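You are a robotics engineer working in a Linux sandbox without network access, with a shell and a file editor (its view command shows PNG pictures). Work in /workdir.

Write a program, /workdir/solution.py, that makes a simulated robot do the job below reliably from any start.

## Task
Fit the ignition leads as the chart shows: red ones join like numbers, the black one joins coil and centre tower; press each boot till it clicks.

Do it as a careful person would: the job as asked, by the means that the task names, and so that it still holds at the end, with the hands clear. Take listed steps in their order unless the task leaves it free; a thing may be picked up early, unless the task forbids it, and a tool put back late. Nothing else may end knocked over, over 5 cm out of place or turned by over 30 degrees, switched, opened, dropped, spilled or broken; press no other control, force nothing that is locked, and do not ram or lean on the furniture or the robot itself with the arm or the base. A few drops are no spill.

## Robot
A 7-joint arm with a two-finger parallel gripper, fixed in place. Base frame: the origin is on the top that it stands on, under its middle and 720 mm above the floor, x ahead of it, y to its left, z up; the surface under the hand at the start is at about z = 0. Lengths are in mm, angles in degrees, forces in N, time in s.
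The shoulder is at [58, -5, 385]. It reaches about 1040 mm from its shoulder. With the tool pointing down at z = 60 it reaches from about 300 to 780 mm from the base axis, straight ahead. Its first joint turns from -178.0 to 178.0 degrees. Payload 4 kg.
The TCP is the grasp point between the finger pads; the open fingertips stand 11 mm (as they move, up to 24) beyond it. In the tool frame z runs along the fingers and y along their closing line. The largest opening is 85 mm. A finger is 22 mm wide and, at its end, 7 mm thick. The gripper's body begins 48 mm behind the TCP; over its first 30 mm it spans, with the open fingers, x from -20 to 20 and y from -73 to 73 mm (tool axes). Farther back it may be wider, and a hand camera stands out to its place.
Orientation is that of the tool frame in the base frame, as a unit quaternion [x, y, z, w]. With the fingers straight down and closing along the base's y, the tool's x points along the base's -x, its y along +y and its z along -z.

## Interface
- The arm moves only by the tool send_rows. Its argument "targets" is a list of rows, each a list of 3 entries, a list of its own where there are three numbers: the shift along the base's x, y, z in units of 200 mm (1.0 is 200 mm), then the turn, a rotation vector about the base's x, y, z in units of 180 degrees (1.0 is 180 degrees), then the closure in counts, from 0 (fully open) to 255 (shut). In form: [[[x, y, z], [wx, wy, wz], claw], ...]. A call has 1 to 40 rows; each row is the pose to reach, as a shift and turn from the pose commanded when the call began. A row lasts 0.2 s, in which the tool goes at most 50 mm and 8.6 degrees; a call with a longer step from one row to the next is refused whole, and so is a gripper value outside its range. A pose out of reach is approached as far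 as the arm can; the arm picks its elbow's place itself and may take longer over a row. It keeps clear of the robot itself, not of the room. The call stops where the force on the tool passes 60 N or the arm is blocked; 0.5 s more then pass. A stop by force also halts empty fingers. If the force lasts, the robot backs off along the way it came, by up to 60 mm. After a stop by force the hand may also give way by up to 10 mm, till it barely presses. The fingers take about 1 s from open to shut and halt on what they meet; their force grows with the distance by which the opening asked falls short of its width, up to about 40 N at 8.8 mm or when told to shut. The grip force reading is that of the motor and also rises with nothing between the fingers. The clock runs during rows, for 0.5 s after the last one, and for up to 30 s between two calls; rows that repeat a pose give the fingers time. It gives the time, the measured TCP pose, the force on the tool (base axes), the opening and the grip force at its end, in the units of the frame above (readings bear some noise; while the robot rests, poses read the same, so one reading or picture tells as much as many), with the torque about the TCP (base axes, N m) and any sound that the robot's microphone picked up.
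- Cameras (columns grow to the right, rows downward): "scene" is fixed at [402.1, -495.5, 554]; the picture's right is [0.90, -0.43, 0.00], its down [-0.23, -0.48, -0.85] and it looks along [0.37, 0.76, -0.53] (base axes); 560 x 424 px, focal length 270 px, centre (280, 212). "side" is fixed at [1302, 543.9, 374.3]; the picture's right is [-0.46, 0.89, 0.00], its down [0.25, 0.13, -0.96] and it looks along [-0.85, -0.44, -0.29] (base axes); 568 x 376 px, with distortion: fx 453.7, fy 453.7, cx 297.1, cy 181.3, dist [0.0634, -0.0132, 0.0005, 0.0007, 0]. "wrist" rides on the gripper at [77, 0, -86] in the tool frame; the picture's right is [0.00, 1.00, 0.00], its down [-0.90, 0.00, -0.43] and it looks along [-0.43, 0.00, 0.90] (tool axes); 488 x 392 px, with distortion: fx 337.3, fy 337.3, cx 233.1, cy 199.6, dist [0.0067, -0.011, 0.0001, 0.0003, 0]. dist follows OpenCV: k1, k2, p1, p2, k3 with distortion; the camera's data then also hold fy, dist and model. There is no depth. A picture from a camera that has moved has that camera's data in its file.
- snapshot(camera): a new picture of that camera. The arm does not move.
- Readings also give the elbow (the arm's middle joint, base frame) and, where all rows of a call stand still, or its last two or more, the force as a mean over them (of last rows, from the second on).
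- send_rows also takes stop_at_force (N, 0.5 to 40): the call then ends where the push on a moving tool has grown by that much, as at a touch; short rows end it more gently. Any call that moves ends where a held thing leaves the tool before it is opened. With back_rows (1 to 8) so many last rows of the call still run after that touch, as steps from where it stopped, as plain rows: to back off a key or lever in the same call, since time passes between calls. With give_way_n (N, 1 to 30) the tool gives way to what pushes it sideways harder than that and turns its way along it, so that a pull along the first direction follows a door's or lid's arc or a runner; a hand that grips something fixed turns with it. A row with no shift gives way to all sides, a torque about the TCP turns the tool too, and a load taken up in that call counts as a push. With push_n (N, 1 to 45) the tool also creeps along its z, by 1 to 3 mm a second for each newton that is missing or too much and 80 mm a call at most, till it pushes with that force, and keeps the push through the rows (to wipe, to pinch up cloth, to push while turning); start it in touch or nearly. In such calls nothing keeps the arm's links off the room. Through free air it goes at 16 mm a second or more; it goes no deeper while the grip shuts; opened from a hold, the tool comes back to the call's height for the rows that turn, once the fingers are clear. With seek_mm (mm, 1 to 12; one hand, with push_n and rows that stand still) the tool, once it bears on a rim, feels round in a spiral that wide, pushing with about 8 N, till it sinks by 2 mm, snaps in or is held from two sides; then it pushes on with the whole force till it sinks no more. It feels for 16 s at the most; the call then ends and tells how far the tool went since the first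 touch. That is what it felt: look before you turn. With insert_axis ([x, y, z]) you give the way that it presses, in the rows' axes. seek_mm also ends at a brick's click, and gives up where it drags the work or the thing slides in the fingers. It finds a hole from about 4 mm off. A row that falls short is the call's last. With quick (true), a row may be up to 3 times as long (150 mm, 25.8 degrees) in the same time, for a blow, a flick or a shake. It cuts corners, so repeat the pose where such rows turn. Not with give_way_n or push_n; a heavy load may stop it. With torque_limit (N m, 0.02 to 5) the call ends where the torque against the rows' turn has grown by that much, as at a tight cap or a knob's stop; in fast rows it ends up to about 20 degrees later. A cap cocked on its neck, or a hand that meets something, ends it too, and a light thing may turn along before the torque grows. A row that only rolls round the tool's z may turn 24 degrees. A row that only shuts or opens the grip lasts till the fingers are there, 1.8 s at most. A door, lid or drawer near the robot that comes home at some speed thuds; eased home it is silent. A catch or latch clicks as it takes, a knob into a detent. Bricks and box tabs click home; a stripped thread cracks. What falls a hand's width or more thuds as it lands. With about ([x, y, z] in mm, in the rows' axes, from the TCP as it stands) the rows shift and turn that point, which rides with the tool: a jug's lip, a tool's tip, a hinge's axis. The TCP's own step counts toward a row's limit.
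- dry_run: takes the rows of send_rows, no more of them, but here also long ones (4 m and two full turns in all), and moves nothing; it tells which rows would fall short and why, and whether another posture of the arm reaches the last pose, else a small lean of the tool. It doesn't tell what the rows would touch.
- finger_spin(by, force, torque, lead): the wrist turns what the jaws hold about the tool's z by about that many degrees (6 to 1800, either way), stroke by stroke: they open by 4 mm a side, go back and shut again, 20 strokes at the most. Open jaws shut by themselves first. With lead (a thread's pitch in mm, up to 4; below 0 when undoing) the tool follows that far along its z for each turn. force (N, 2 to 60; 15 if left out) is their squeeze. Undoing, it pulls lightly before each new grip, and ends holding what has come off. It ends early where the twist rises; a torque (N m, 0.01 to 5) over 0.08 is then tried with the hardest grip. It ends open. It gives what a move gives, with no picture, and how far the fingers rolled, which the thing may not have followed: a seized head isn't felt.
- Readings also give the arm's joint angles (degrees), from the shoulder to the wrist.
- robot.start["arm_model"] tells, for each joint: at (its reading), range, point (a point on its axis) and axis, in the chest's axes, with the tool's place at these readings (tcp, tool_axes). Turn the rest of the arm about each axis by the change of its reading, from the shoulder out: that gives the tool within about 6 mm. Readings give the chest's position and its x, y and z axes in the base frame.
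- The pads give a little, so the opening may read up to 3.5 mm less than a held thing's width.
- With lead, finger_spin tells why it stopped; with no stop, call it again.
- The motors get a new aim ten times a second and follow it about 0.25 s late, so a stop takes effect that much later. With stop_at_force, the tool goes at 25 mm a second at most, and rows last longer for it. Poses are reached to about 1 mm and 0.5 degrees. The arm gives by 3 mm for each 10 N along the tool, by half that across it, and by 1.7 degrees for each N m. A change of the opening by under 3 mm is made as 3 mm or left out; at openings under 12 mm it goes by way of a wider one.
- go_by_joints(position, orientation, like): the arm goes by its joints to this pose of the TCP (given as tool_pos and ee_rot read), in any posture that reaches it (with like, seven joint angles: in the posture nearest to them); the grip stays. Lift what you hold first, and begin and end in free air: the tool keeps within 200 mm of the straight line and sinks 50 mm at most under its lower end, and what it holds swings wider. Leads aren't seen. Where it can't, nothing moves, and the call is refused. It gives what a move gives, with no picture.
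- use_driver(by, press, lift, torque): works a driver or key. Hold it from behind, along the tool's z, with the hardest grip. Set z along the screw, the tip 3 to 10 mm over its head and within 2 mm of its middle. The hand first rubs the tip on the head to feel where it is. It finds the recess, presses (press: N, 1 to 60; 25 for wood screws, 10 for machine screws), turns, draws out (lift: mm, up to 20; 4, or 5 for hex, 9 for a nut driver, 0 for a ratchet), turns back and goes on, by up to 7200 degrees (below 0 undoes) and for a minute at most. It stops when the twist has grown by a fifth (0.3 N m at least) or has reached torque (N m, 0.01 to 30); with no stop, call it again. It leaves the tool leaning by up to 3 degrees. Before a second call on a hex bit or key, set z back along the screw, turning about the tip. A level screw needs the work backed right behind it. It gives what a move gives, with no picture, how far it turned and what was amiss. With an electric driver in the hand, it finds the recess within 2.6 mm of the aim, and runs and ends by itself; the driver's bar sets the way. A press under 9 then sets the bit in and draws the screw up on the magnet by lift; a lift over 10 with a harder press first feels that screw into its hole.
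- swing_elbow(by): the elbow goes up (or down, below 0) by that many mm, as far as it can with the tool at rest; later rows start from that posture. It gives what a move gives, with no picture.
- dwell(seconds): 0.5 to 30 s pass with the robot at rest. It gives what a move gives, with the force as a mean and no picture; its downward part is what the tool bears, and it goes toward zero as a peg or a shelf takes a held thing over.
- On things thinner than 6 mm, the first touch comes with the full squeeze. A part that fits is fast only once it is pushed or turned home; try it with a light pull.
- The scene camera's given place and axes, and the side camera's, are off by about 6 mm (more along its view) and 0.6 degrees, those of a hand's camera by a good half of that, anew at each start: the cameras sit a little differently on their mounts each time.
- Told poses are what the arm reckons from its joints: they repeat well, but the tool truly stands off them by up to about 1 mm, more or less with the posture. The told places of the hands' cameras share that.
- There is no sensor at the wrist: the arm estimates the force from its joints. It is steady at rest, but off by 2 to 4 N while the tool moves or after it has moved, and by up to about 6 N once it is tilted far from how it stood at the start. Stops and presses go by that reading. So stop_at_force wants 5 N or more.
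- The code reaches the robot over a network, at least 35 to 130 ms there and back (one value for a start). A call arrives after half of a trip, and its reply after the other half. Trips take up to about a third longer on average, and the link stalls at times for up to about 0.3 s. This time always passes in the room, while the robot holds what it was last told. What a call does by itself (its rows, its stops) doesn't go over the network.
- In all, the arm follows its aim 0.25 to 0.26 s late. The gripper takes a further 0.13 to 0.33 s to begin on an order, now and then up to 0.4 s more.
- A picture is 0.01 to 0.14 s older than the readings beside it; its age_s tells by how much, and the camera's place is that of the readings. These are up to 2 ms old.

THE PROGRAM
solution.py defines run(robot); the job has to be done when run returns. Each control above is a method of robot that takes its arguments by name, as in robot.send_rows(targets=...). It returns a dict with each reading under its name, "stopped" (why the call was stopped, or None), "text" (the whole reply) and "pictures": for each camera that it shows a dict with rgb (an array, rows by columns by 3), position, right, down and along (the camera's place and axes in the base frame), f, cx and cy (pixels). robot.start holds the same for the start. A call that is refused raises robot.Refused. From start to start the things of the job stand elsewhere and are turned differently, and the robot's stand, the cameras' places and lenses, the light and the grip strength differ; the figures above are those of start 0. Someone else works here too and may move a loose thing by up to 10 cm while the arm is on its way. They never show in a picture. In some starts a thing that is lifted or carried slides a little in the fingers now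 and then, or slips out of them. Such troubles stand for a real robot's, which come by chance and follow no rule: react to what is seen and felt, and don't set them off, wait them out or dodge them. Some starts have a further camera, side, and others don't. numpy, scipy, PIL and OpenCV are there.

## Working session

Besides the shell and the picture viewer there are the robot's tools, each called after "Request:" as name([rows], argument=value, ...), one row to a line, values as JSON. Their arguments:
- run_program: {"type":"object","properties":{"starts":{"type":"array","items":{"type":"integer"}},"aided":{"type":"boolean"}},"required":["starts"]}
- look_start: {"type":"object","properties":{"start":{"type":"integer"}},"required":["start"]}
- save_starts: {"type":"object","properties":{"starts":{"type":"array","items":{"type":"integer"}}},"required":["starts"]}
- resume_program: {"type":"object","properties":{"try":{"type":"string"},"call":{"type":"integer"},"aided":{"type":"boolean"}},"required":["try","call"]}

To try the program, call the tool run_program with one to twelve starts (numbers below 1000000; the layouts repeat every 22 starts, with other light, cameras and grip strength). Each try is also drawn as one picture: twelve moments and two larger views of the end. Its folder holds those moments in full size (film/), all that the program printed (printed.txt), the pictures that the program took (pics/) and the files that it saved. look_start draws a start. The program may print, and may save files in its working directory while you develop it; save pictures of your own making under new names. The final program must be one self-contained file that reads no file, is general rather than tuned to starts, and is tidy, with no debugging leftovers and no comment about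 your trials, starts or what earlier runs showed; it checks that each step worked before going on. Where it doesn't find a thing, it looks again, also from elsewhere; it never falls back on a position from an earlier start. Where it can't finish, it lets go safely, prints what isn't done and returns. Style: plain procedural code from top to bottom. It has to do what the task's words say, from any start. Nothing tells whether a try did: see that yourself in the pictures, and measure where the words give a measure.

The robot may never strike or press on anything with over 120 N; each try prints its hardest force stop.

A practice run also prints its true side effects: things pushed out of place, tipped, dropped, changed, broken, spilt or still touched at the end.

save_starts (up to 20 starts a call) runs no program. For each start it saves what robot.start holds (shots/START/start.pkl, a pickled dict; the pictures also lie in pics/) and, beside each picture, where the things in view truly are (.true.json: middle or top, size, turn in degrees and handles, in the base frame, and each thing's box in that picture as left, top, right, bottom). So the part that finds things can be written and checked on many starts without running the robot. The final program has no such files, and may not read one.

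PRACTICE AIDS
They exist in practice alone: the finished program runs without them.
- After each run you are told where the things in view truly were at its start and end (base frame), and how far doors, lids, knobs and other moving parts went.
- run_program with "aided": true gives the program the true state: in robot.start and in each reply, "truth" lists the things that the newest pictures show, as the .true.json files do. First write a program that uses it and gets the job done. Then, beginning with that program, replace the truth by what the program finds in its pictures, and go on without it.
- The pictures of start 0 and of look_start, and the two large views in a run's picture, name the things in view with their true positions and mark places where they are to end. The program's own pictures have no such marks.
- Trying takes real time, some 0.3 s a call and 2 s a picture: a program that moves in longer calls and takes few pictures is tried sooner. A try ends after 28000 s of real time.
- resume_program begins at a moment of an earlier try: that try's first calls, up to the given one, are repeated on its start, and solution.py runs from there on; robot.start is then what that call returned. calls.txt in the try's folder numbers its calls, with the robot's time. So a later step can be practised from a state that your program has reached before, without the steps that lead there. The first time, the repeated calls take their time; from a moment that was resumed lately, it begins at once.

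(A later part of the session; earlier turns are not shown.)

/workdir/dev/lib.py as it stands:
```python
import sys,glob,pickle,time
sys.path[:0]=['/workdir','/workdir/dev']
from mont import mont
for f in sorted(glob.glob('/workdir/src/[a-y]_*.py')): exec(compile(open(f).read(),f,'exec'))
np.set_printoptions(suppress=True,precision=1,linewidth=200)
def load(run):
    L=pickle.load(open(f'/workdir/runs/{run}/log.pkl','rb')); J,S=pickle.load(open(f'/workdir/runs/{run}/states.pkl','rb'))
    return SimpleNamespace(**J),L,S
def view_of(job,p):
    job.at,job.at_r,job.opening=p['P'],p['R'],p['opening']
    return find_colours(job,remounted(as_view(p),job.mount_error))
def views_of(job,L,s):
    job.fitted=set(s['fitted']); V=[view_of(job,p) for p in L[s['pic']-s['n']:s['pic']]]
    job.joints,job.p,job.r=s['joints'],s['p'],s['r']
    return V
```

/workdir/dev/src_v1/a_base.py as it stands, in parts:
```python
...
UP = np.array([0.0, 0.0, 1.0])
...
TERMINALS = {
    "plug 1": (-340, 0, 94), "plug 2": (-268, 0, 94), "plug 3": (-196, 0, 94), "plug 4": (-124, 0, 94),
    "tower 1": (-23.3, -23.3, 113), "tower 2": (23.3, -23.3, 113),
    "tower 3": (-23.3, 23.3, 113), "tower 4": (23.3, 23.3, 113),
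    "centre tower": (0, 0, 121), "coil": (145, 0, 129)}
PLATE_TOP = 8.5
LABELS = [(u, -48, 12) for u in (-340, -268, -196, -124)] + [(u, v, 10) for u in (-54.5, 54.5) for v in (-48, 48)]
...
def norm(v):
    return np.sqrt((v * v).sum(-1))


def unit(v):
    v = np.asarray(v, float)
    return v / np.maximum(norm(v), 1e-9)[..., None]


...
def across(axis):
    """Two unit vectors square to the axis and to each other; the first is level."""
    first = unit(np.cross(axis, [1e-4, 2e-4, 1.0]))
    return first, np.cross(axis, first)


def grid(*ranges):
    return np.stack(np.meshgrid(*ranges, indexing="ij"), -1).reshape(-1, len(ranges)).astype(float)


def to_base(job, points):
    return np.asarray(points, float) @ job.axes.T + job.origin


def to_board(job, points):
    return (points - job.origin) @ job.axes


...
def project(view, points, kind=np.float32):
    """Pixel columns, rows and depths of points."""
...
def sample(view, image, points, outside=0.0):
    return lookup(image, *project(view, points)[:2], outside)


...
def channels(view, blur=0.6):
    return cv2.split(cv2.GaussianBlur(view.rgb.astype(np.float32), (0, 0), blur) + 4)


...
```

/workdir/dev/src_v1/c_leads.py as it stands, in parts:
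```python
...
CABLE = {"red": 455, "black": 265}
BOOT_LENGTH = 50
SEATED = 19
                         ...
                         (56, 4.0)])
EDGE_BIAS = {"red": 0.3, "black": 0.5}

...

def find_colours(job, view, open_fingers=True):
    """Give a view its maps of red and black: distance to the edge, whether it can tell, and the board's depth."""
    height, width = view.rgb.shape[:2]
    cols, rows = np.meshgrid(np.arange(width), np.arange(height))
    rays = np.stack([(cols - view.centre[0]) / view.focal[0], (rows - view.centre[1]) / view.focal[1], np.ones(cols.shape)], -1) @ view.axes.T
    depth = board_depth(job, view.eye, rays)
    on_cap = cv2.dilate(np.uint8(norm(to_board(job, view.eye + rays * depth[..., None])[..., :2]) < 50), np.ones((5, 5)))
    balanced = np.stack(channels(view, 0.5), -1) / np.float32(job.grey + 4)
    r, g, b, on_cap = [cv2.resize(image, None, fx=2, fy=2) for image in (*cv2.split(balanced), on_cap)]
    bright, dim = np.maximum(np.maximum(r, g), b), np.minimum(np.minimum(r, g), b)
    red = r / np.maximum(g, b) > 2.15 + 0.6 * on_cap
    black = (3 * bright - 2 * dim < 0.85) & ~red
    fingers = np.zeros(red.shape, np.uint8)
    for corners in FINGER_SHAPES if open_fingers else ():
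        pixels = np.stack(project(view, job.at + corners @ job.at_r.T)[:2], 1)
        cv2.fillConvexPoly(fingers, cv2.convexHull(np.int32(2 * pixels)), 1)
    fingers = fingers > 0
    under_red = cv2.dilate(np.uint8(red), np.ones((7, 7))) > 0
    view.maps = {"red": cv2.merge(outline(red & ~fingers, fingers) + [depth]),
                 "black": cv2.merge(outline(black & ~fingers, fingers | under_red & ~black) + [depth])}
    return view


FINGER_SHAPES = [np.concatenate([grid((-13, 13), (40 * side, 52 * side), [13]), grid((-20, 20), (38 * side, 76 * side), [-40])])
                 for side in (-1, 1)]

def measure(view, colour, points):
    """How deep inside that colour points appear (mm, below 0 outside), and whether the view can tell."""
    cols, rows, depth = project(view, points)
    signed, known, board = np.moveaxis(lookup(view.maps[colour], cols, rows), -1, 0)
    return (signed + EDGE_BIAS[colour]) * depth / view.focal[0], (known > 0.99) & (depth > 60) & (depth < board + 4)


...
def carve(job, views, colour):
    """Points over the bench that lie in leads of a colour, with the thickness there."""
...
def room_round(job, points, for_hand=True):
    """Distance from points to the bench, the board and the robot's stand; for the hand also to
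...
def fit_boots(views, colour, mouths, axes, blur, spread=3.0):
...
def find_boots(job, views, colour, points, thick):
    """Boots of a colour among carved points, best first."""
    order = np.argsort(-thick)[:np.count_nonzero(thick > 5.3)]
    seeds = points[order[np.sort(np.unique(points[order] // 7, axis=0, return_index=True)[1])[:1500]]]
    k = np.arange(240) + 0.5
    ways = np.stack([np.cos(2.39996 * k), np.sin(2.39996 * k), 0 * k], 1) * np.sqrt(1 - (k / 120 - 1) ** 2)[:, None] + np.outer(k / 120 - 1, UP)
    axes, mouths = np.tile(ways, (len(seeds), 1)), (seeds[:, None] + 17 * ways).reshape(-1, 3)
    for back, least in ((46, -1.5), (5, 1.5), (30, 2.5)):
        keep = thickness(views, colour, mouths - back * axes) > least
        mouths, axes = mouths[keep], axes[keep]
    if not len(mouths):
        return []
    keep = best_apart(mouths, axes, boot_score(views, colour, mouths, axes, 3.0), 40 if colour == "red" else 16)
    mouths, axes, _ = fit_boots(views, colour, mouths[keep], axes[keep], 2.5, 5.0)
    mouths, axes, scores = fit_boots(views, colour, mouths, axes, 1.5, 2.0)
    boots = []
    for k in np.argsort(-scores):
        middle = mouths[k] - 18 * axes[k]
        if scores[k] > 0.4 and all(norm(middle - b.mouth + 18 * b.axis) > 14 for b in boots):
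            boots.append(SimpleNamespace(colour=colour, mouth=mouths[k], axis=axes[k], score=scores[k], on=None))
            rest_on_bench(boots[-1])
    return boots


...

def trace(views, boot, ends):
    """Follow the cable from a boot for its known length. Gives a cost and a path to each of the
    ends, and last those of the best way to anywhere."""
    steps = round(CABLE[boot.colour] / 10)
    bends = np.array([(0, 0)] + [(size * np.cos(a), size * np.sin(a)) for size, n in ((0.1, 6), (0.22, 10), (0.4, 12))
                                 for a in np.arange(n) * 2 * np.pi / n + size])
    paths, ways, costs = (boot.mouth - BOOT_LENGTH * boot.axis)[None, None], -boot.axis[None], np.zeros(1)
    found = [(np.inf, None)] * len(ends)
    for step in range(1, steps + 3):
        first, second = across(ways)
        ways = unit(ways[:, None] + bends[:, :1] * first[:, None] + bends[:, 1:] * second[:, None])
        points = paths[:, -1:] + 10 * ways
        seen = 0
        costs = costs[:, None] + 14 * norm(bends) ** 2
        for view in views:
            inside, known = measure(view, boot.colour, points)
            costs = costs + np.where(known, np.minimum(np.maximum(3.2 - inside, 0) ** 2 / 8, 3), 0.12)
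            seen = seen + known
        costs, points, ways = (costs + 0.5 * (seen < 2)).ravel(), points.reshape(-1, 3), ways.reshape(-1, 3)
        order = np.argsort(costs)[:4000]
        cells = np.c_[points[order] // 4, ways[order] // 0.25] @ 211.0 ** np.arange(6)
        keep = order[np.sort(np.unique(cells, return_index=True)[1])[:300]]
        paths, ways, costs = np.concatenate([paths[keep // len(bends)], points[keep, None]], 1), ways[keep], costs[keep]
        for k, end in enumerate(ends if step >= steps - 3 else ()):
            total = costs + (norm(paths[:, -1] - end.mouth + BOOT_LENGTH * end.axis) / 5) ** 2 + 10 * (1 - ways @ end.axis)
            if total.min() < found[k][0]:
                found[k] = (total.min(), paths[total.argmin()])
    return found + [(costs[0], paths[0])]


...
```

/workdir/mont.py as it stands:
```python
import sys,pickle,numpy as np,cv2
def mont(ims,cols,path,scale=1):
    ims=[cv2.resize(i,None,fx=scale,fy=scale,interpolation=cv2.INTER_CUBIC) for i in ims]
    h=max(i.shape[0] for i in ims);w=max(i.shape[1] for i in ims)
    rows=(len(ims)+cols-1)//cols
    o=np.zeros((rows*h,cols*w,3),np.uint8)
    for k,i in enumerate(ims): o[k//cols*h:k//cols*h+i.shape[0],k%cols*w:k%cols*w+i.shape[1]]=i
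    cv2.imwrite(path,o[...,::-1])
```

```bash
cd /workdir; python - <<'E'
import re
p='src/c_leads.py'; s=open(p).read()

s=s.replace('''def find_colours(job, view, open_fingers=True):''','''def finger_tip(opening):
    """How far the fingertips stand beyond the TCP."""
    return 23.3 - 12.3 * (opening / 85) ** 2.5


def finger_mask(job, view, shape):
    """Where the robot's own fingers are, in a picture of twice the size."""
    mask, half = np.zeros(shape, np.uint8), max(job.opening, 17) / 2
    for side in (-1, 1):
        corners = np.concatenate([grid((-13, 13), side * np.array((half - 2.5, half + 9.5)), [finger_tip(2 * half) + 2]),
                                  grid((-20, 20), side * np.array((half - 4.5, half + 33.5)), [-40])])
        pixels = np.stack(project(view, job.at + corners @ job.at_r.T)[:2], 1)
        cv2.fillConvexPoly(mask, cv2.convexHull(np.int32(2 * pixels)), 1)
    return mask > 0


def find_colours(job, view):''')
s=s.replace('''    fingers = np.zeros(red.shape, np.uint8)
    for corners in FINGER_SHAPES if open_fingers else ():
        pixels = np.stack(project(view, job.at + corners @ job.at_r.T)[:2], 1)
        cv2.fillConvexPoly(fingers, cv2.convexHull(np.int32(2 * pixels)), 1)
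    fingers = fingers > 0
''','''    fingers = finger_mask(job, view, red.shape)
''')
a=s.index('FINGER_SHAPES = ['); b=s.index('def measure(')
s=s[:a]+s[b:]
a=s.index('def trace(views')
s=s[:a]+'''def trace(job, views, boot, ends):
    """Follow the cable from a boot for its known length. Gives a cost and a path to each of the
    ends, and last those of the best way to anywhere."""
    steps = round(CABLE[boot.colour] / 10)
    bends = np.array([(0, 0)] + [(size * np.cos(a), size * np.sin(a)) for size, n in ((0.1, 6), (0.22, 10), (0.4, 12))
                                 for a in np.arange(n) * 2 * np.pi / n + size])
    paths, ways, costs = (boot.mouth - BOOT_LENGTH * boot.axis)[None, None], -boot.axis[None], np.zeros(1)
    found = [(np.inf, None)] * len(ends)
    for step in range(1, steps + 3):
        first, second = across(ways)
        ways = unit(ways[:, None] + bends[:, :1] * first[:, None] + bends[:, 1:] * second[:, None])
        points = paths[:, -1:] + 10 * ways
        seen = 0
        costs = costs[:, None] + 14 * norm(bends) ** 2
        for view in views:
            inside, known = measure(view, boot.colour, points)
            costs = costs + np.where(known, np.minimum(np.maximum(3.2 - inside, 0) ** 2 / 8, 3), 0.25) * 4 / len(views)
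            seen = seen + known
        costs, points, ways = (costs + 0.5 * (seen < 2)).ravel(), points.reshape(-1, 3), ways.reshape(-1, 3)
        order = np.argsort(costs)[:4000]
        cells = np.c_[points[order] // 4, ways[order] // 0.25] @ 211.0 ** np.arange(6)
        keep = order[np.sort(np.unique(cells, return_index=True)[1])[:300]]
        paths, ways = np.concatenate([paths[keep // len(bends)], points[keep, None]], 1), ways[keep]
        costs = costs[keep] + np.clip(-3 - room_round(job, points[keep], for_hand=False), 0, 10)
        for k, end in enumerate(ends if step >= steps - 3 else ()):
            total = (costs + (norm(paths[:, -1] - end.mouth + BOOT_LENGTH * end.axis) / 5) ** 2 + 10 * (1 - ways @ end.axis)
                     + 2 * (step - CABLE[boot.colour] / 10) ** 2)
            if total.min() < found[k][0]:
                found[k] = (total.min(), paths[total.argmin()])
    return found + [(costs.min(), paths[costs.argmin(), :-2])]


def centred(views, colour, cable):
    """A traced cable, moved onto the middle of what the views show."""
    aside, rise = grid(np.arange(-6, 6.1, 0.75), np.arange(-10, 10.1, 1)).T
    first, second = across(unit(np.gradient(cable, axis=0)))
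    points = cable[:, None] + aside[:, None] * first[:, None] + rise[:, None] * second[:, None]
    costs = 0.002 * (aside ** 2 + rise ** 2)
    for view in views:
        inside, known = measure(view, colour, points)
        costs = costs + np.where(known, np.minimum(np.maximum(4.5 - inside, 0) ** 2, 16), 1)
    return points[np.arange(len(cable)), costs.argmin(1)]


def colour_for(name):
    return "black" if name in ("coil", "centre tower") else "red"


def boot_on(job, name):
    """The boot as it stands when pressed home on a terminal."""
    mouth = to_base(job, TERMINALS[name]) - SEATED * UP
    return SimpleNamespace(colour=colour_for(name), mouth=mouth, axis=-UP, score=0.8, on=name)


def has_come_off(job, views, name):
    """Whether the views show bare air where the boot on this terminal should be."""
    points = to_base(job, TERMINALS[name]) + np.outer((5, 10, 15), UP)
    bare, telling = 0, 0
    for view in views:
        (red, known), (black, _) = measure(view, "red", points), measure(view, "black", points)
        own, other = (red, black) if colour_for(name) == "red" else (black, red)
        bare, telling = bare + (known & (own < -1) & (other < -1)).sum(), telling + (known & (other < -1)).sum()
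    return bare >= max(3, 0.3 * telling)


def best_links(links, count):
    """The cheapest choice of so many links (cost, ends, path) that share no end; each one short costs 400."""
    best = (400 * count, [])
    for k, link in enumerate(links if count else ()):
        if link[0] * count < best[0]:
            cost, rest = best_links([other for other in links[k + 1:] if not set(other[1]) & set(link[1])], count - 1)
            best = min(best, (link[0] + cost, [link] + rest), key=lambda choice: choice[0])
    return best


def find_leads(job, views, colour, boots):
    """Pair loose boots with each other, and with fitted boots whose other end is loose, by their cables."""
    open_pairs = [pair for pair in PAIRS if colour_for(pair[0]) == colour and not job.fitted >= set(pair)]
    ends = [boot_on(job, name) for pair in open_pairs for name in pair if name in job.fitted] + boots
    traces = [trace(job, views, end, ends) for end in ends]
    links = []
    for i, end in enumerate(ends):
        if end.on or end.score > 0.6 and traces[i][-1][0] < 200:
            links.append((-100 if end.on else 380 - 100 * end.score, [i], traces[i][-1][1]))
        for j in range(i + 1, len(ends)):
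            (cost, path), (other, _) = sorted([traces[i][j], traces[j][i]], key=lambda way: way[0])
            cost += 0.1 * min(other, 300) + 150 * (1.8 - end.score - ends[j].score)
            if cost < 300 and not ends[j].on:
                links.append((cost - 400 * bool(end.on), [i, j], path if path is traces[i][j][1] else path[::-1]))
    return [SimpleNamespace(colour=colour, ends=[ends[i] for i in chosen], cable=centred(views, colour, path), cost=cost)
            for cost, chosen, path in best_links(sorted(links, key=lambda link: link[0]), len(open_pairs))[1]]


def read_scene(job, views):
    """The leads that are not yet fitted at both ends, and the points of all leads that stand high."""
    leads, high = [], [np.full((1, 3), 9999.0)]
    standing = np.array([boot_on(job, name).mouth + 20 * UP for name in job.fitted] + [(0, 0, 9999)])
    for colour in CABLE:
        points, thick = carve(job, views, colour)
        high.append(points[(points[:, 2] > 40) & (thick > 1.5)][::2])
        boots = [boot for boot in find_boots(job, views, colour, points, thick)
                 if norm(standing - boot.mouth + 20 * boot.axis).min() > 25]
        leads += find_leads(job, views, colour, boots[:14])
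    return SimpleNamespace(views=views, leads=leads, high=np.concatenate(high))
'''
open(p,'w').write(s)
p='src/a_base.py'; s=open(p).read()
s=s.replace('''PLATE_TOP = 8.5''','''# From the back of the cap to its front, so that no fitted boot stands in the hand's way.
PAIRS = [("tower 4", "plug 4"), ("tower 3", "plug 3"), ("centre tower", "coil"), ("tower 2", "plug 2"), ("tower 1", "plug 1")]
PLATE_TOP = 8.5''')
open(p,'w').write(s)
E
cat > dev/t14.py <<'E'
from lib import *
from multiprocessing import Pool
def one(run):
    job,L,S=load(run); out=[run]
    for s in [x for x in S if x['kind']=='scene'][:int(sys.argv[2])]:
        V=views_of(job,L,s); t=time.process_time()
        off=[n for n in job.fitted if has_come_off(job,V,n)]; on=[n for n in TERMINALS if n not in job.fitted and not has_come_off(job,V,n)]
        sc=read_scene(job,V)
        T={tuple(t['centre']):t for p in L[s['pic']-s['n']:s['pic']] for t in p['truth'] if 'boot' in t['name']}; C=np.array(list(T))
        msg=' '.join('%s%.0f(%s)'%(l.colour[0],l.cost,','.join(e.on or '%.0f'%norm(C-e.mouth+25*e.axis).min() for e in l.ends)) for l in sc.leads)
        out.append('  pic %d n%d %.1fs %s %s %s'%(s['pic'],s['n'],time.process_time()-t,msg,'OFF %s'%off if off else '','ON? %s'%on if on else ''))
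    return '\n'.join(out)
if __name__=='__main__':
    for o in Pool(8).map(one,sys.argv[1].split()): print(o)
E
nproc; OMP_NUM_THREADS=1 OPENBLAS_NUM_THREADS=1 python dev/t14.py "013_start12 013_start11 013_start3 013_start10" 11
```

```text
2
013_start12
  pic 11 n4 2.6s r87(4,4) r92(4,3) r104(2,4) r118(4,2) b226(2,9)  ON? ['coil']
  pic 20 n4 2.1s r-251(plug 4,1) r88(6,4) r92(4,3) r100(1,3) b166(1,2)  ON? ['coil']
  pic 23 n7 3.2s r-246(plug 4,1) r94(3,3) r94(5,1) r106(1,1) b297(1)  
  pic 27 n4 2.4s r-253(plug 4,1) r78(1,4) r86(4,3) r88(5,4) b176(2,5)  ON? ['coil']
  pic 30 n7 3.2s r-248(plug 4,1) r86(4,3) r89(1,3) r105(1,1) b297(1)  
  pic 34 n4 2.3s r-259(plug 4,1) r79(1,3) r90(4,2) r93(3,4) b295(1)  ON? ['coil']
  pic 37 n7 3.2s r-247(plug 4,1) r90(4,2) r102(3,5) r110(1,3) b297(1)  
  pic 41 n4 2.3s r-256(plug 4,1) r68(1,3) r85(3,1) r86(5,3) b171(1,5)  ON? ['coil']
  pic 44 n7 3.3s r-251(plug 4,1) r77(1,1) r86(4,1) r90(1,1) b294(1)  
013_start11
  pic 11 n4 2.9s r6(1,3) r8(4,1) r11(2,1) r12(2,1) b11(2,2)  
  pic 20 n4 2.7s r-357(plug 4,1) r7(1,1) r8(1,2) r15(1,1) b8(1,2)  ON? ['plug 2']
  pic 29 n4 2.3s r15(1,2) r16(2,1) r17(4,1) b12(1,2)  ON? ['plug 2']
  pic 38 n4 2.4s r-334(plug 3,1) r7(3,1) r10(2,1) b5(1,2)  ON? ['plug 2', 'coil']
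  pic 47 n4 2.4s r8(2,2) r12(7,1) b15(1,2)  ON? ['plug 2']
  pic 56 n4 2.7s r3(3,1) r5(2,2) b-100(centre tower)  ON? ['plug 2']
  pic 59 n7 3.3s r12(1,1) r13(2,2) b-136(centre tower,90)  
  pic 63 n4 2.7s r3(4,1) r6(3,2) b-100(centre tower)  ON? ['plug 2']
  pic 66 n7 3.1s r9(2,1) r10(2,2) b-100(centre tower)  
  pic 73 n4 2.5s r7(2,2) r10(1,7) b-100(centre tower)  
  pic 76 n7 3.7s r17(2,2) r20(2,1) b-100(centre tower)  
013_start3
  pic 11 n4 2.7s r34(3,1) r37(2,2) r51(2,2) r54(2,2) b32(3,2)  
  pic 20 n4 2.9s r-307(tower 4,2) r19(2,2) r26(2,2) r48(3,2) b34(2,1)  ON? ['plug 2']
  pic 29 n4 2.9s r15(2,2) r28(2,2) r36(3,2) b31(2,2)  ON? ['plug 2']
  pic 38 n4 2.5s r-345(plug 3,2) r32(2,2) r34(3,2) b29(2,1)  ON? ['plug 2']
  pic 47 n4 2.6s r21(2,2) r43(3,2) b31(2,2)  ON? ['plug 2']
  pic 56 n4 1.7s r25(2,2) r252(3,3) b-338(centre tower,4)  
  pic 63 n4 1.9s r21(2,2) r243(2,3) b-345(centre tower,4)  
  pic 72 n4 1.9s r24(2,2) r253(2,2)  
  pic 81 n4 1.4s r-327(tower 2,2) r292(2)  
  pic 90 n4 1.2s r193(2,3)  
  pic 99 n4 1.0s r-269(plug 1,2)  
013_start10
  pic 11 n4 2.3s r83(1,2) r84(3,2) r92(2,3) r96(1,1) b60(1,1)  ON? ['plug 2']
  pic 20 n4 2.2s r-100(tower 4) r85(1,1) r87(1,2) r97(3,2) b51(1,1)  
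  pic 23 n7 2.5s r-100(tower 4) r85(3,2) r87(1,1) r95(3,2) b58(1,1)  
  pic 27 n4 2.5s r-100(tower 4) r83(3,2) r86(1,1) r138(3,2) b52(1,1)  ON? ['coil']
  pic 30 n7 3.3s r-100(tower 4) r62(4,3) r89(1,1) r98(3,2) b81(1,1)  ON? ['coil']
  pic 34 n4 2.3s r-100(tower 4) r80(1,1) r82(1,2) r89(3,2) b47(1,1)  ON? ['plug 2']
  pic 37 n7 3.0s r-100(tower 4) r86(1,1) r87(1,2) r88(3,2) b87(1,1)  
  pic 41 n4 2.2s r-100(tower 4) r63(1,2) r91(2,1) r102(3,2) b80(1,1)  
  pic 44 n7 3.1s r-100(tower 4) r88(1,1) r91(1,2) r112(3,2) b108(1,1)  
```

```bash
cd /workdir; cat >> dev/lib.py <<'E'
def overlay(job,V,leads,scale=1):
    ims=[]
    for v in V:
        im=v.rgb.copy()
        for n,l in enumerate(leads):
            col=[(0,255,0),(0,255,255),(255,0,255),(255,255,255),(0,0,255),(0,128,255)][n%6]
            c,r,_=project(v,l.cable)
            for a,b in zip(c,r): cv2.circle(im,(int(round(a)),int(round(b))),1,col,-1)
            for e in l.ends:
                c,r,_=project(v,np.array([e.mouth,e.mouth-45*e.axis])); cv2.line(im,(int(c[0]),int(r[0])),(int(c[1]),int(r[1])),col,1); cv2.circle(im,(int(c[0]),int(r[0])),3,col,1)
        ims.append(im)
    return ims
E
python - <<'E'
import sys; sys.path[:0]=['dev']
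from lib import *
job,L,S=load('013_start3'); s=[x for x in S if x['kind']=='scene'][7]; V=views_of(job,L,s); sc=read_scene(job,V)
mont(overlay(job,V,sc.leads),2,'m.png',1.3)
print(to_board(job,sc.leads[1].cable)[::2].round().tolist())
E
```

```text
[[-397.0, -159.0, 6.0], [-378.0, -154.0, 5.0], [-359.0, -146.0, 4.0], [-340.0, -139.0, 4.0], [-322.0, -132.0, 3.0], [-303.0, -126.0, 2.0], [-284.0, -119.0, 1.0], [-266.0, -110.0, -0.0], [-247.0, -109.0, 8.0], [-227.0, -108.0, 13.0], [-207.0, -109.0, 14.0], [-187.0, -109.0, 10.0], [-167.0, -109.0, 8.0], [-148.0, -112.0, 5.0], [-128.0, -112.0, 4.0], [-108.0, -111.0, 6.0], [-88.0, -112.0, 4.0], [-68.0, -113.0, 3.0], [-48.0, -115.0, 3.0], [-28.0, -116.0, 1.0], [-8.0, -117.0, 1.0], [11.0, -118.0, 2.0], [32.0, -119.0, 1.0], [54.0, -118.0, 3.0]]
```

View /workdir/m.png

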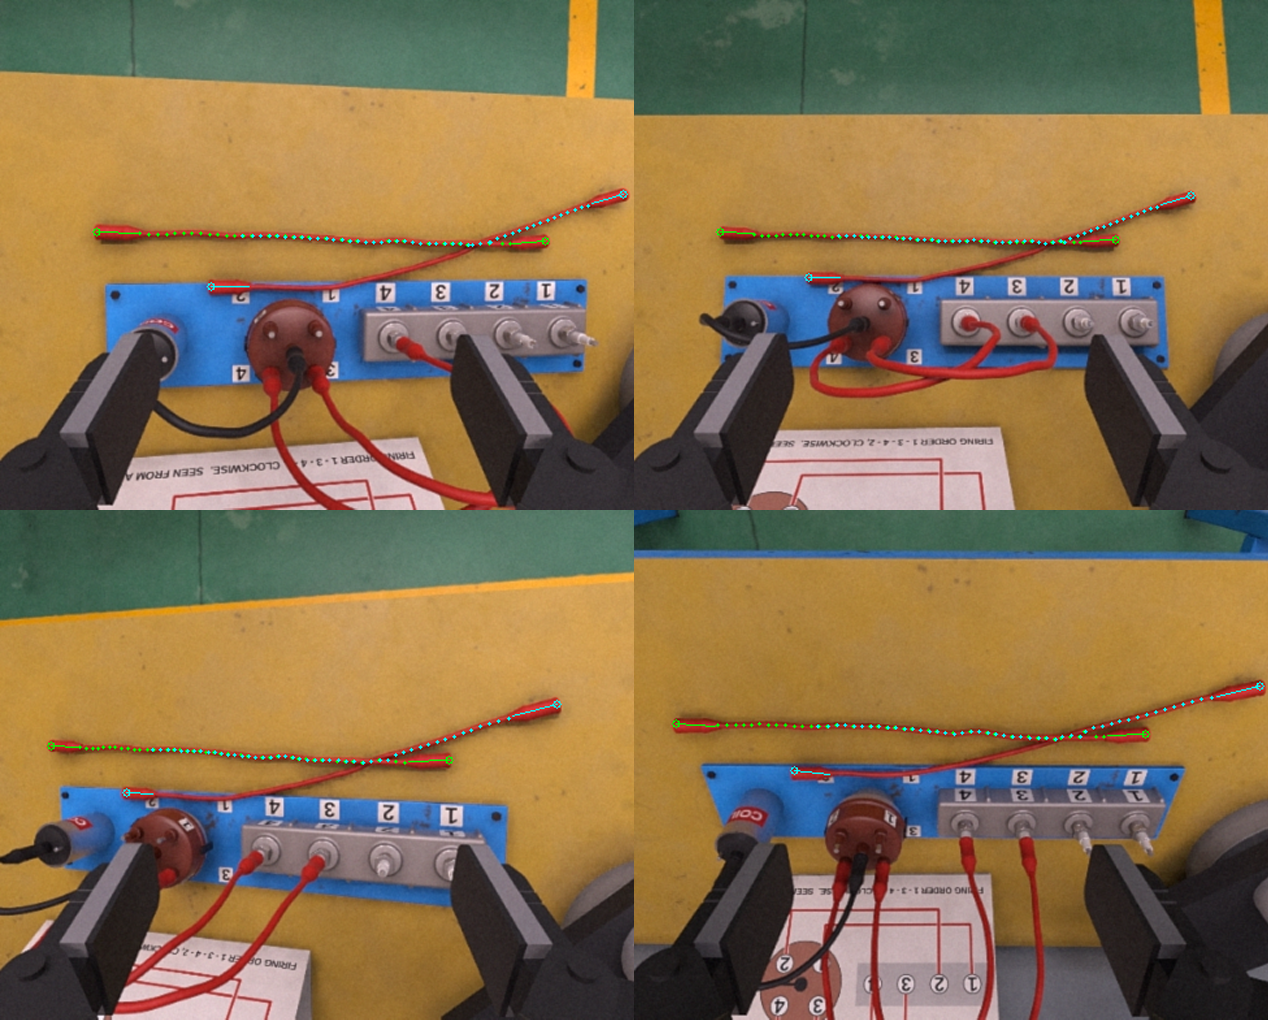

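```bash
cd /workdir; python - <<'E'
p='src/c_leads.py'; s=open(p).read()
s=s.replace('''        order = np.argsort(costs)[:4000]
        cells = np.c_[points[order] // 4, ways[order] // 0.25] @ 211.0 ** np.arange(6)
        keep = order[np.sort(np.unique(cells, return_index=True)[1])[:300]]
''','''        order = np.argsort(costs)
        order = order[rank_in_cell(np.c_[points[order] // 4, ways[order] // 0.25]) == 0]
        keep = order[np.argsort(costs[order] + 1.5 * rank_in_cell(points[order] // 24))[:260]]
''')
s=s.replace('''def trace(job''','''def rank_in_cell(cells):
    """For each row, how many rows before it are the same."""
    keys = cells @ 211.0 ** np.arange(cells.shape[1])
    order = np.argsort(keys, kind="stable")
    ranks = np.empty(len(keys), int)
    ranks[order] = np.arange(len(keys)) - np.searchsorted(keys[order], keys[order])
    return ranks


def trace(job''')
s=s.replace("seeds = points[order[np.sort(np.unique(points[order] // 7, axis=0, return_index=True)[1])[:1500]]]","seeds = points[order[rank_in_cell(points[order] // 7) == 0][:1500]]")
open(p,'w').write(s)
E
sed -i 's/Pool(8)/Pool(2)/' dev/t14.py; OMP_NUM_THREADS=1 OPENBLAS_NUM_THREADS=1 python dev/t14.py "013_start3 013_start2 013_start6 013_start8" 11 | sed 's/ON.*//'
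```

```text
013_start3
  pic 11 n4 3.2s r27(2,2) r34(3,1) r37(2,2) r51(2,2) b32(3,2)  
  pic 20 n4 3.4s r-307(tower 4,2) r19(2,2) r26(2,2) r41(3,2) b34(2,1)  
  pic 29 n4 3.3s r15(2,2) r25(3,2) r28(2,2) b31(2,2)  
  pic 38 n4 2.6s r-345(plug 3,2) r29(3,2) r32(2,2) b29(2,1)  
  pic 47 n4 3.0s r21(2,2) r33(3,2) b32(2,2)  
  pic 56 n4 1.8s r25(2,2) r210(3,3) b-338(centre tower,4)  
  pic 63 n4 2.1s r21(2,2) r203(2,3) b-345(centre tower,4)  
  pic 72 n4 1.9s r24(2,2) r222(2,2)  
  pic 81 n4 1.4s r-327(tower 2,2) r188(2,3)  
  pic 90 n4 1.3s r150(2,3)  
  pic 99 n4 1.1s r-291(plug 1,2)  
013_start2
  pic 11 n4 3.0s r30(2,2) r58(3,3) r69(3,2) r78(3,4) b17(2,1)  
  pic 20 n4 3.1s r-337(plug 4,2) r31(1,2) r64(1,3) r67(3,8) b28(2,1)  
  pic 29 n4 2.8s r29(2,2) r51(3,2) r55(2,3) b21(2,1)  
  pic 38 n4 2.6s r-323(plug 3,2) r38(1,2) r64(3,7) b21(1,2)  
  pic 47 n4 2.2s r32(2,2) r52(3,3) b22(2,1)  
  pic 54 n4 2.9s r40(2,2) r51(3,2) b17(2,1)  
  pic 61 n4 2.2s r42(2,1) r54(3,2) b21(2,1)  
  pic 68 n4 2.5s r39(2,1) r52(3,2) b20(2,1)  
  pic 75 n4 2.4s r49(2,1) r54(3,3) b26(2,1)  
013_start6
  pic 11 n4 2.9s r51(1,2) r61(2,1) r67(1,1) r104(2,10) b78(3,2)  
  pic 18 n4 3.0s r59(1,1) r63(2,1) r68(1,1) r105(2,10) b60(3,1)  
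  pic 27 n4 2.6s r-100(tower 4) r48(2,2) r53(1,1) r65(2,5) b49(3,2)  
  pic 30 n7 3.2s r-100(tower 4) r41(3,2) r60(2,2) r62(1,1) b75(2,3)  
  pic 34 n4 2.4s r-100(tower 4) r59(2,2) r62(1,1) r116(2,11) b66(2,2)  
  pic 37 n7 4.1s r-100(tower 4) r49(3,2) r64(2,2) r67(1,1) b102(3,2)  
  pic 41 n4 3.1s r-100(tower 4) r76(2,2) r84(2,5) r88(1,1) b80(3,2)  
  pic 44 n7 3.9s r-100(tower 4) r58(3,2) r75(5,2) r86(1,1) b93(3,2)  
013_start8
  pic 11 n4 3.1s r40(2,1) r47(2,1) r52(2,1) r53(1,1) b16(1,1)  
  pic 20 n4 2.9s r-335(plug 4,2) r46(2,1) r52(2,1) r59(1,1) b157(1,14)  
  pic 29 n4 2.6s r47(2,1) r53(2,1) r54(1,1) b17(1,1)  
  pic 38 n4 2.7s r-343(plug 3,1) r48(2,1) r54(1,1) b14(1,1)  
  pic 47 n4 2.3s r49(2,1) r56(1,2) b25(1,1)  
  pic 54 n4 2.2s r48(2,1) r55(1,1) b15(1,1)  
  pic 61 n4 2.1s r48(1,1) r60(1,1) b17(1,1)  
  pic 68 n4 2.3s r49(2,1) r56(1,2) b16(1,1)  
  pic 77 n4 2.4s r48(2,1) r53(1,1) b-349(centre tower,2)  
  pic 86 n4 2.1s r47(1,1) r56(1,1)  
  pic 95 n4 1.7s r-334(plug 2,1) r38(2,1)  
```

```bash
cd /workdir; python - <<'E'
import sys; sys.path[:0]=['dev']
from lib import *
job,L,S=load('013_start3'); s=[x for x in S if x['kind']=='scene'][8]; V=views_of(job,L,s); sc=read_scene(job,V)
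ims=[]; O=overlay(job,V,sc.leads)
for v,o in zip(V,O):
    c,r,_=project(v,to_base(job,(-20,-50,30)))
    bal=np.stack(channels(v,0.5),-1)/np.float32(job.grey+4); ratio=bal[...,0]/bal[...,1:].max(-1)
    for im in (o,np.uint8(np.stack([v.maps['red'][...,0]>0]*3,-1)*255),cv2.applyColorMap(np.uint8(np.clip((ratio-1)*85,0,255)),cv2.COLORMAP_JET)[...,::-1].copy()):
        ims.append(cv2.resize(cv2.getRectSubPix(im,(160,80),(float(c),float(r))),None,fx=3,fy=3,interpolation=cv2.INTER_NEAREST))
mont(ims,3,'m.png',1)
print(to_board(job,sc.leads[1].cable)[::2].round().tolist())
E
```

```text
[[-393.0, -157.0, 5.0], [-374.0, -150.0, 5.0], [-356.0, -142.0, 4.0], [-339.0, -132.0, 10.0], [-319.0, -128.0, 3.0], [-300.0, -121.0, 4.0], [-281.0, -116.0, 3.0], [-261.0, -112.0, 6.0], [-243.0, -104.0, 4.0], [-224.0, -97.0, 2.0], [-205.0, -92.0, 3.0], [-186.0, -86.0, 3.0], [-166.0, -82.0, 6.0], [-147.0, -77.0, 7.0], [-127.0, -73.0, 8.0], [-108.0, -68.0, 7.0], [-88.0, -66.0, 9.0], [-69.0, -61.0, 13.0], [-49.0, -57.0, 12.0], [-29.0, -58.0, 5.0], [-9.0, -58.0, 15.0], [10.0, -57.0, 16.0], [30.0, -59.0, 18.0]]
```

View /workdir/m.png

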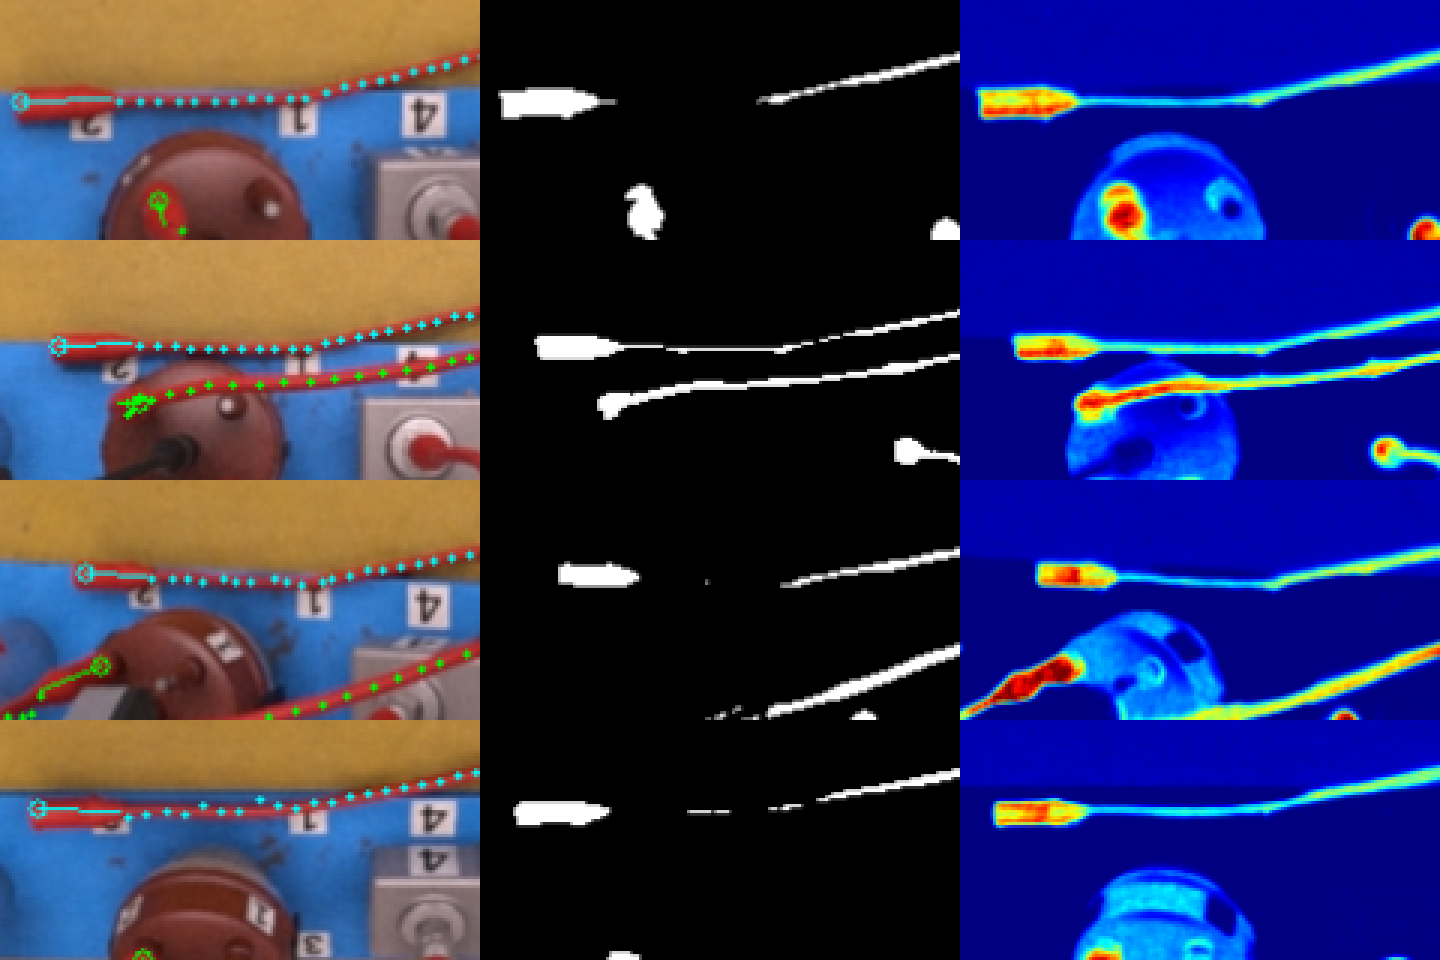

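```bash
cd /workdir; cat > dev/t15.py <<'E'
from lib import *
ims=[]
for run in sorted(glob.glob('runs/01[23]_*')):
    job,L,S=load(run[5:]); s=S[0]; V=views_of(job,L,s); out=[]
    ben=[];cab=[];cap=[];near=[]
    for v in V:
        bal=np.stack(channels(v,0.5),-1)/np.float32(job.grey+4); ratio=bal[...,0]/bal[...,1:].max(-1)
        P=to_base(job,grid(np.arange(-400,200,2),np.arange(-290,-75,2),[0]))
        ins,kn=measure(v,'red',P); x=sample(v,ratio,P)
        ben.append(x[kn&(ins<-8)]); near.append(x[kn&(ins<-3.5)&(ins>-6)])
        for l in s['leads']:
            if l.colour=='red':
                c=centred(V,'red',l.cable); cab.append(sample(v,cv2.dilate(ratio,np.ones((3,3))),c)[measure(v,'red',c)[1]])
        P=to_base(job,grid(np.arange(-30,30,2),np.arange(-30,30,2),[75])); cap.append(sample(v,ratio,P)[measure(v,'red',P+20*UP)[1]])
    f=lambda a,q:np.round(np.percentile(np.concatenate(a),q),2).tolist()
    print(run[5:],'bench',f(ben,(50,99,99.9)),'near',f(near,(50,99)),'cable',f(cab,(2,10,50)),'cap',f(cap,(50,95,99.5)))
E
python dev/t15.py
```

```text
012_start0 bench [1.14, 1.18, 1.19] near [1.17, 1.27] cable [2.64, 2.73, 2.92] cap [1.71, 1.9, 2.25]
012_start9 bench [1.14, 1.17, 1.22] near [1.16, 1.25] cable [2.71, 2.8, 3.08] cap [1.7, 1.86, 2.21]
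013_start1 bench [1.14, 1.17, 1.18] near [1.19, 1.32] cable [2.35, 2.42, 2.62] cap [1.72, 1.87, 2.07]
013_start10 bench [1.14, 1.18, 1.2] near [1.2, 1.33] cable [2.42, 2.49, 2.7] cap [1.69, 1.83, 2.02]
013_start11 bench [1.14, 1.19, 1.28] near [1.16, 1.23] cable [2.82, 2.94, 3.18] cap [1.73, 1.9, 2.3]
013_start12 bench [1.13, 1.18, 1.19] near [1.19, 1.33] cable [2.34, 2.42, 2.61] cap [1.66, 1.82, 2.02]
013_start19 bench [1.13, 1.19, 1.22] near [1.18, 1.26] cable [2.73, 2.88, 3.13] cap [1.72, 1.88, 2.21]
013_start2 bench [1.13, 1.18, 1.2] near [1.17, 1.3] cable [2.56, 2.69, 2.93] cap [1.69, 1.84, 2.13]
013_start3 bench [1.13, 1.18, 1.2] near [1.17, 1.27] cable [2.58, 2.67, 2.87] cap [1.68, 1.87, 2.16]
013_start4 bench [1.15, 1.18, 1.19] near [1.18, 1.29] cable [2.5, 2.59, 2.77] cap [1.69, 1.84, 2.1]
013_start5 bench [1.13, 1.18, 1.19] near [1.19, 1.32] cable [2.37, 2.51, 2.78] cap [1.7, 1.85, 2.07]
013_start6 bench [1.13, 1.18, 1.19] near [1.18, 1.28] cable [2.51, 2.59, 2.81] cap [1.67, 1.82, 2.07]
013_start7 bench [1.13, 1.17, 1.19] near [1.17, 1.26] cable [2.56, 2.66, 2.89] cap [1.7, 1.84, 2.2]
013_start8 bench [1.14, 1.17, 1.19] near [1.17, 1.28] cable [2.51, 2.58, 2.79] cap [1.72, 1.89, 2.14]
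```

```bash
cd /workdir; sed -i 's/red = r \/ np.maximum(g, b) > 2.15 + 0.6 \* on_cap/red = r \/ np.maximum(g, b) > 1.7 + 0.8 * on_cap/' src/c_leads.py; cat > dev/t16.py <<'E'
from lib import *
res={}
for run in sorted(glob.glob('runs/01[23]_*')):
    job,L,S=load(run[5:]); s=S[0]; V=views_of(job,L,s); C=[view_of(job,p) for p in L[s['pic']:s['pic']+3]]
    B=[e for l in s['leads'] for e in l.ends if e.colour=='red']
    M,A=np.array([b.mouth for b in B]),np.array([b.axis for b in B])
    k=norm(M-L[s['pic']+2]['P']).argmin(); row=[]
    for bias in (-0.6,-0.3,0,0.3):
        EDGE_BIAS['red']=bias
        m,a,sc=fit_boots(V,'red',M,A,1.5,2.0); m2,a2,sc2=fit_boots(C,'red',M[[k]*3],A[[k]*3],0.9,2.0)
        row+=[np.median(sc),sc2.max()]
    print(run[5:],np.round(row,2).tolist(),'z',np.round(np.median((m-20*a)[:,2]),1))
E
python dev/t16.py
```

```text
012_start0 [0.78, 0.86, 0.9, 0.89, 0.93, 0.89, 0.88, 0.87] z 6.9
012_start9 [0.8, 0.89, 0.93, 0.92, 0.96, 0.91, 0.88, 0.88] z 7.6
013_start1 [0.74, 0.88, 0.88, 0.9, 0.93, 0.89, 0.89, 0.86] z 7.5
013_start10 [0.76, 0.37, 0.88, 0.37, 0.92, 0.36, 0.88, 0.36] z 8.2
013_start11 [0.82, 0.74, 0.92, 0.78, 0.92, 0.78, 0.84, 0.75] z 6.0
013_start12 [0.73, 0.87, 0.83, 0.91, 0.9, 0.91, 0.86, 0.9] z 6.9
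013_start19 [0.72, 0.9, 0.82, 0.92, 0.87, 0.93, 0.84, 0.9] z 9.1
013_start2 [0.72, 0.86, 0.8, 0.87, 0.83, 0.87, 0.79, 0.84] z 6.5
013_start3 [0.77, 0.86, 0.9, 0.9, 0.93, 0.91, 0.88, 0.89] z 7.3
013_start4 [0.74, 0.88, 0.87, 0.91, 0.92, 0.91, 0.88, 0.9] z 8.1
013_start5 [0.77, 0.61, 0.89, 0.6, 0.92, 0.59, 0.88, 0.58] z 7.3
013_start6 [0.73, 0.82, 0.86, 0.83, 0.91, 0.82, 0.87, 0.79] z 6.7
013_start7 [0.71, 0.53, 0.82, 0.53, 0.86, 0.53, 0.81, 0.52] z 8.4
013_start8 [0.73, 0.26, 0.88, 0.26, 0.94, 0.26, 0.88, 0.26] z 7.2
```

```bash
cd /workdir; sed -i 's/EDGE_BIAS = {"red": 0.3, "black": 0.5}/EDGE_BIAS = {"red": 0.0, "black": 0.5}/' src/c_leads.py; OMP_NUM_THREADS=1 OPENBLAS_NUM_THREADS=1 python dev/t14.py "013_start3 013_start12 013_start6 013_start5" 11 | sed 's/ON.*//'
```

```text
013_start3
  pic 11 n4 3.1s r-5(2,2) r10(2,2) r24(2,2) r24(3,2) b31(3,3)  
  pic 20 n4 3.3s r-317(tower 4,2) r-2(1,2) r14(2,2) r145(3,52) b28(2,1)  
  pic 29 n4 3.3s r-7(2,1) r11(2,2) r41(3,3) b29(2,2)  
  pic 38 n4 3.3s r-360(plug 3,2) r27(2,2) r47(2,3) b29(2,1)  
  pic 47 n4 2.8s r14(2,2) r31(3,2) b31(2,2)  
  pic 56 n4 2.0s r11(2,2) r59(2,3) b-338(centre tower,4)  
  pic 63 n4 2.2s r8(1,2) r57(2,2) b-347(centre tower,4)  
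  pic 72 n4 2.1s r13(2,2) r58(2,2)  
  pic 81 n4 1.6s r-331(tower 2,2) r55(2,3)  
  pic 90 n4 1.3s r51(2,2)  
  pic 99 n4 1.1s r-308(plug 1,2)  
013_start12
  pic 11 n4 3.1s r11(1,2) r17(1,4) r21(2,4) r33(1,1) b195(1,9)  
  pic 20 n4 2.6s r-300(plug 4,1) r9(1,1) r12(3,1) r23(2,3) b144(1,2)  
  pic 23 n7 3.1s r-295(plug 4,1) r13(1,1) r20(1,1) r24(1,3) b297(1)  
  pic 27 n4 2.6s r-301(plug 4,1) r9(1,1) r14(1,3) r16(2,4) b156(2,5)  
  pic 30 n7 3.5s r-300(plug 4,1) r7(1,1) r14(1,1) r18(2,4) b215(1,5)  
  pic 34 n4 2.5s r-308(plug 4,1) r6(1,1) r15(4,1) r19(2,4) b286(1,15)  
  pic 37 n7 3.1s r-296(plug 4,1) r13(1,1) r23(1,1) r23(2,3) b296(1)  
  pic 41 n4 2.5s r-305(plug 4,1) r12(1,1) r17(1,4) r21(2,4) b155(1,5)  
  pic 44 n7 3.6s r-299(plug 4,1) r9(1,1) r15(1,1) r19(1,3) b294(1)  
013_start6
  pic 11 n4 3.1s r8(1,1) r25(2,2) r31(1,1) r74(2,12) b78(3,2)  
  pic 18 n4 3.2s r18(1,1) r29(2,2) r30(1,1) r45(2,8) b60(3,1)  
  pic 27 n4 2.7s r-100(tower 4) r2(1,1) r19(2,2) r40(2,8) b49(3,2)  
  pic 30 n7 3.8s r-100(tower 4) r9(2,2) r15(1,1) r25(2,2) b75(2,3)  
  pic 34 n4 3.0s r-100(tower 4) r7(1,1) r25(2,2) r81(2,12) b66(2,2)  
  pic 37 n7 4.0s r-100(tower 4) r15(2,2) r19(1,1) r28(2,3) b102(3,2)  
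  pic 41 n4 2.8s r-100(tower 4) r27(1,1) r33(2,2) r43(2,4) b80(3,2)  
  pic 44 n7 3.7s r-100(tower 4) r19(1,2) r32(1,1) r34(2,3) b93(3,2)  
013_start5
  pic 11 n4 3.3s r-3(2,2) r8(2,2) r14(2,1) r33(2,2) b75(1,1)  
  pic 20 n4 3.1s r-340(tower 4,0) r11(3,2) r14(3,2) r31(2,2) b41(1,1)  
  pic 29 n4 3.2s r10(2,2) r13(2,1) r31(2,2) b68(1,1)  
  pic 38 n4 2.6s r-351(plug 3,3) r0(3,1) r38(2,3) b63(2,1)  
  pic 47 n4 2.4s r4(1,2) r38(2,2) b105(1,2)  
  pic 56 n4 2.3s r5(3,1) r39(2,2) b-337(centre tower,1)  
  pic 65 n4 2.4s r-0(1,2) r30(2,2)  
  pic 74 n4 1.6s r-343(plug 2,1) r32(2,2)  
  pic 83 n4 1.2s r33(2,2)  
  pic 92 n4 1.3s r-337(plug 1,1)  
```

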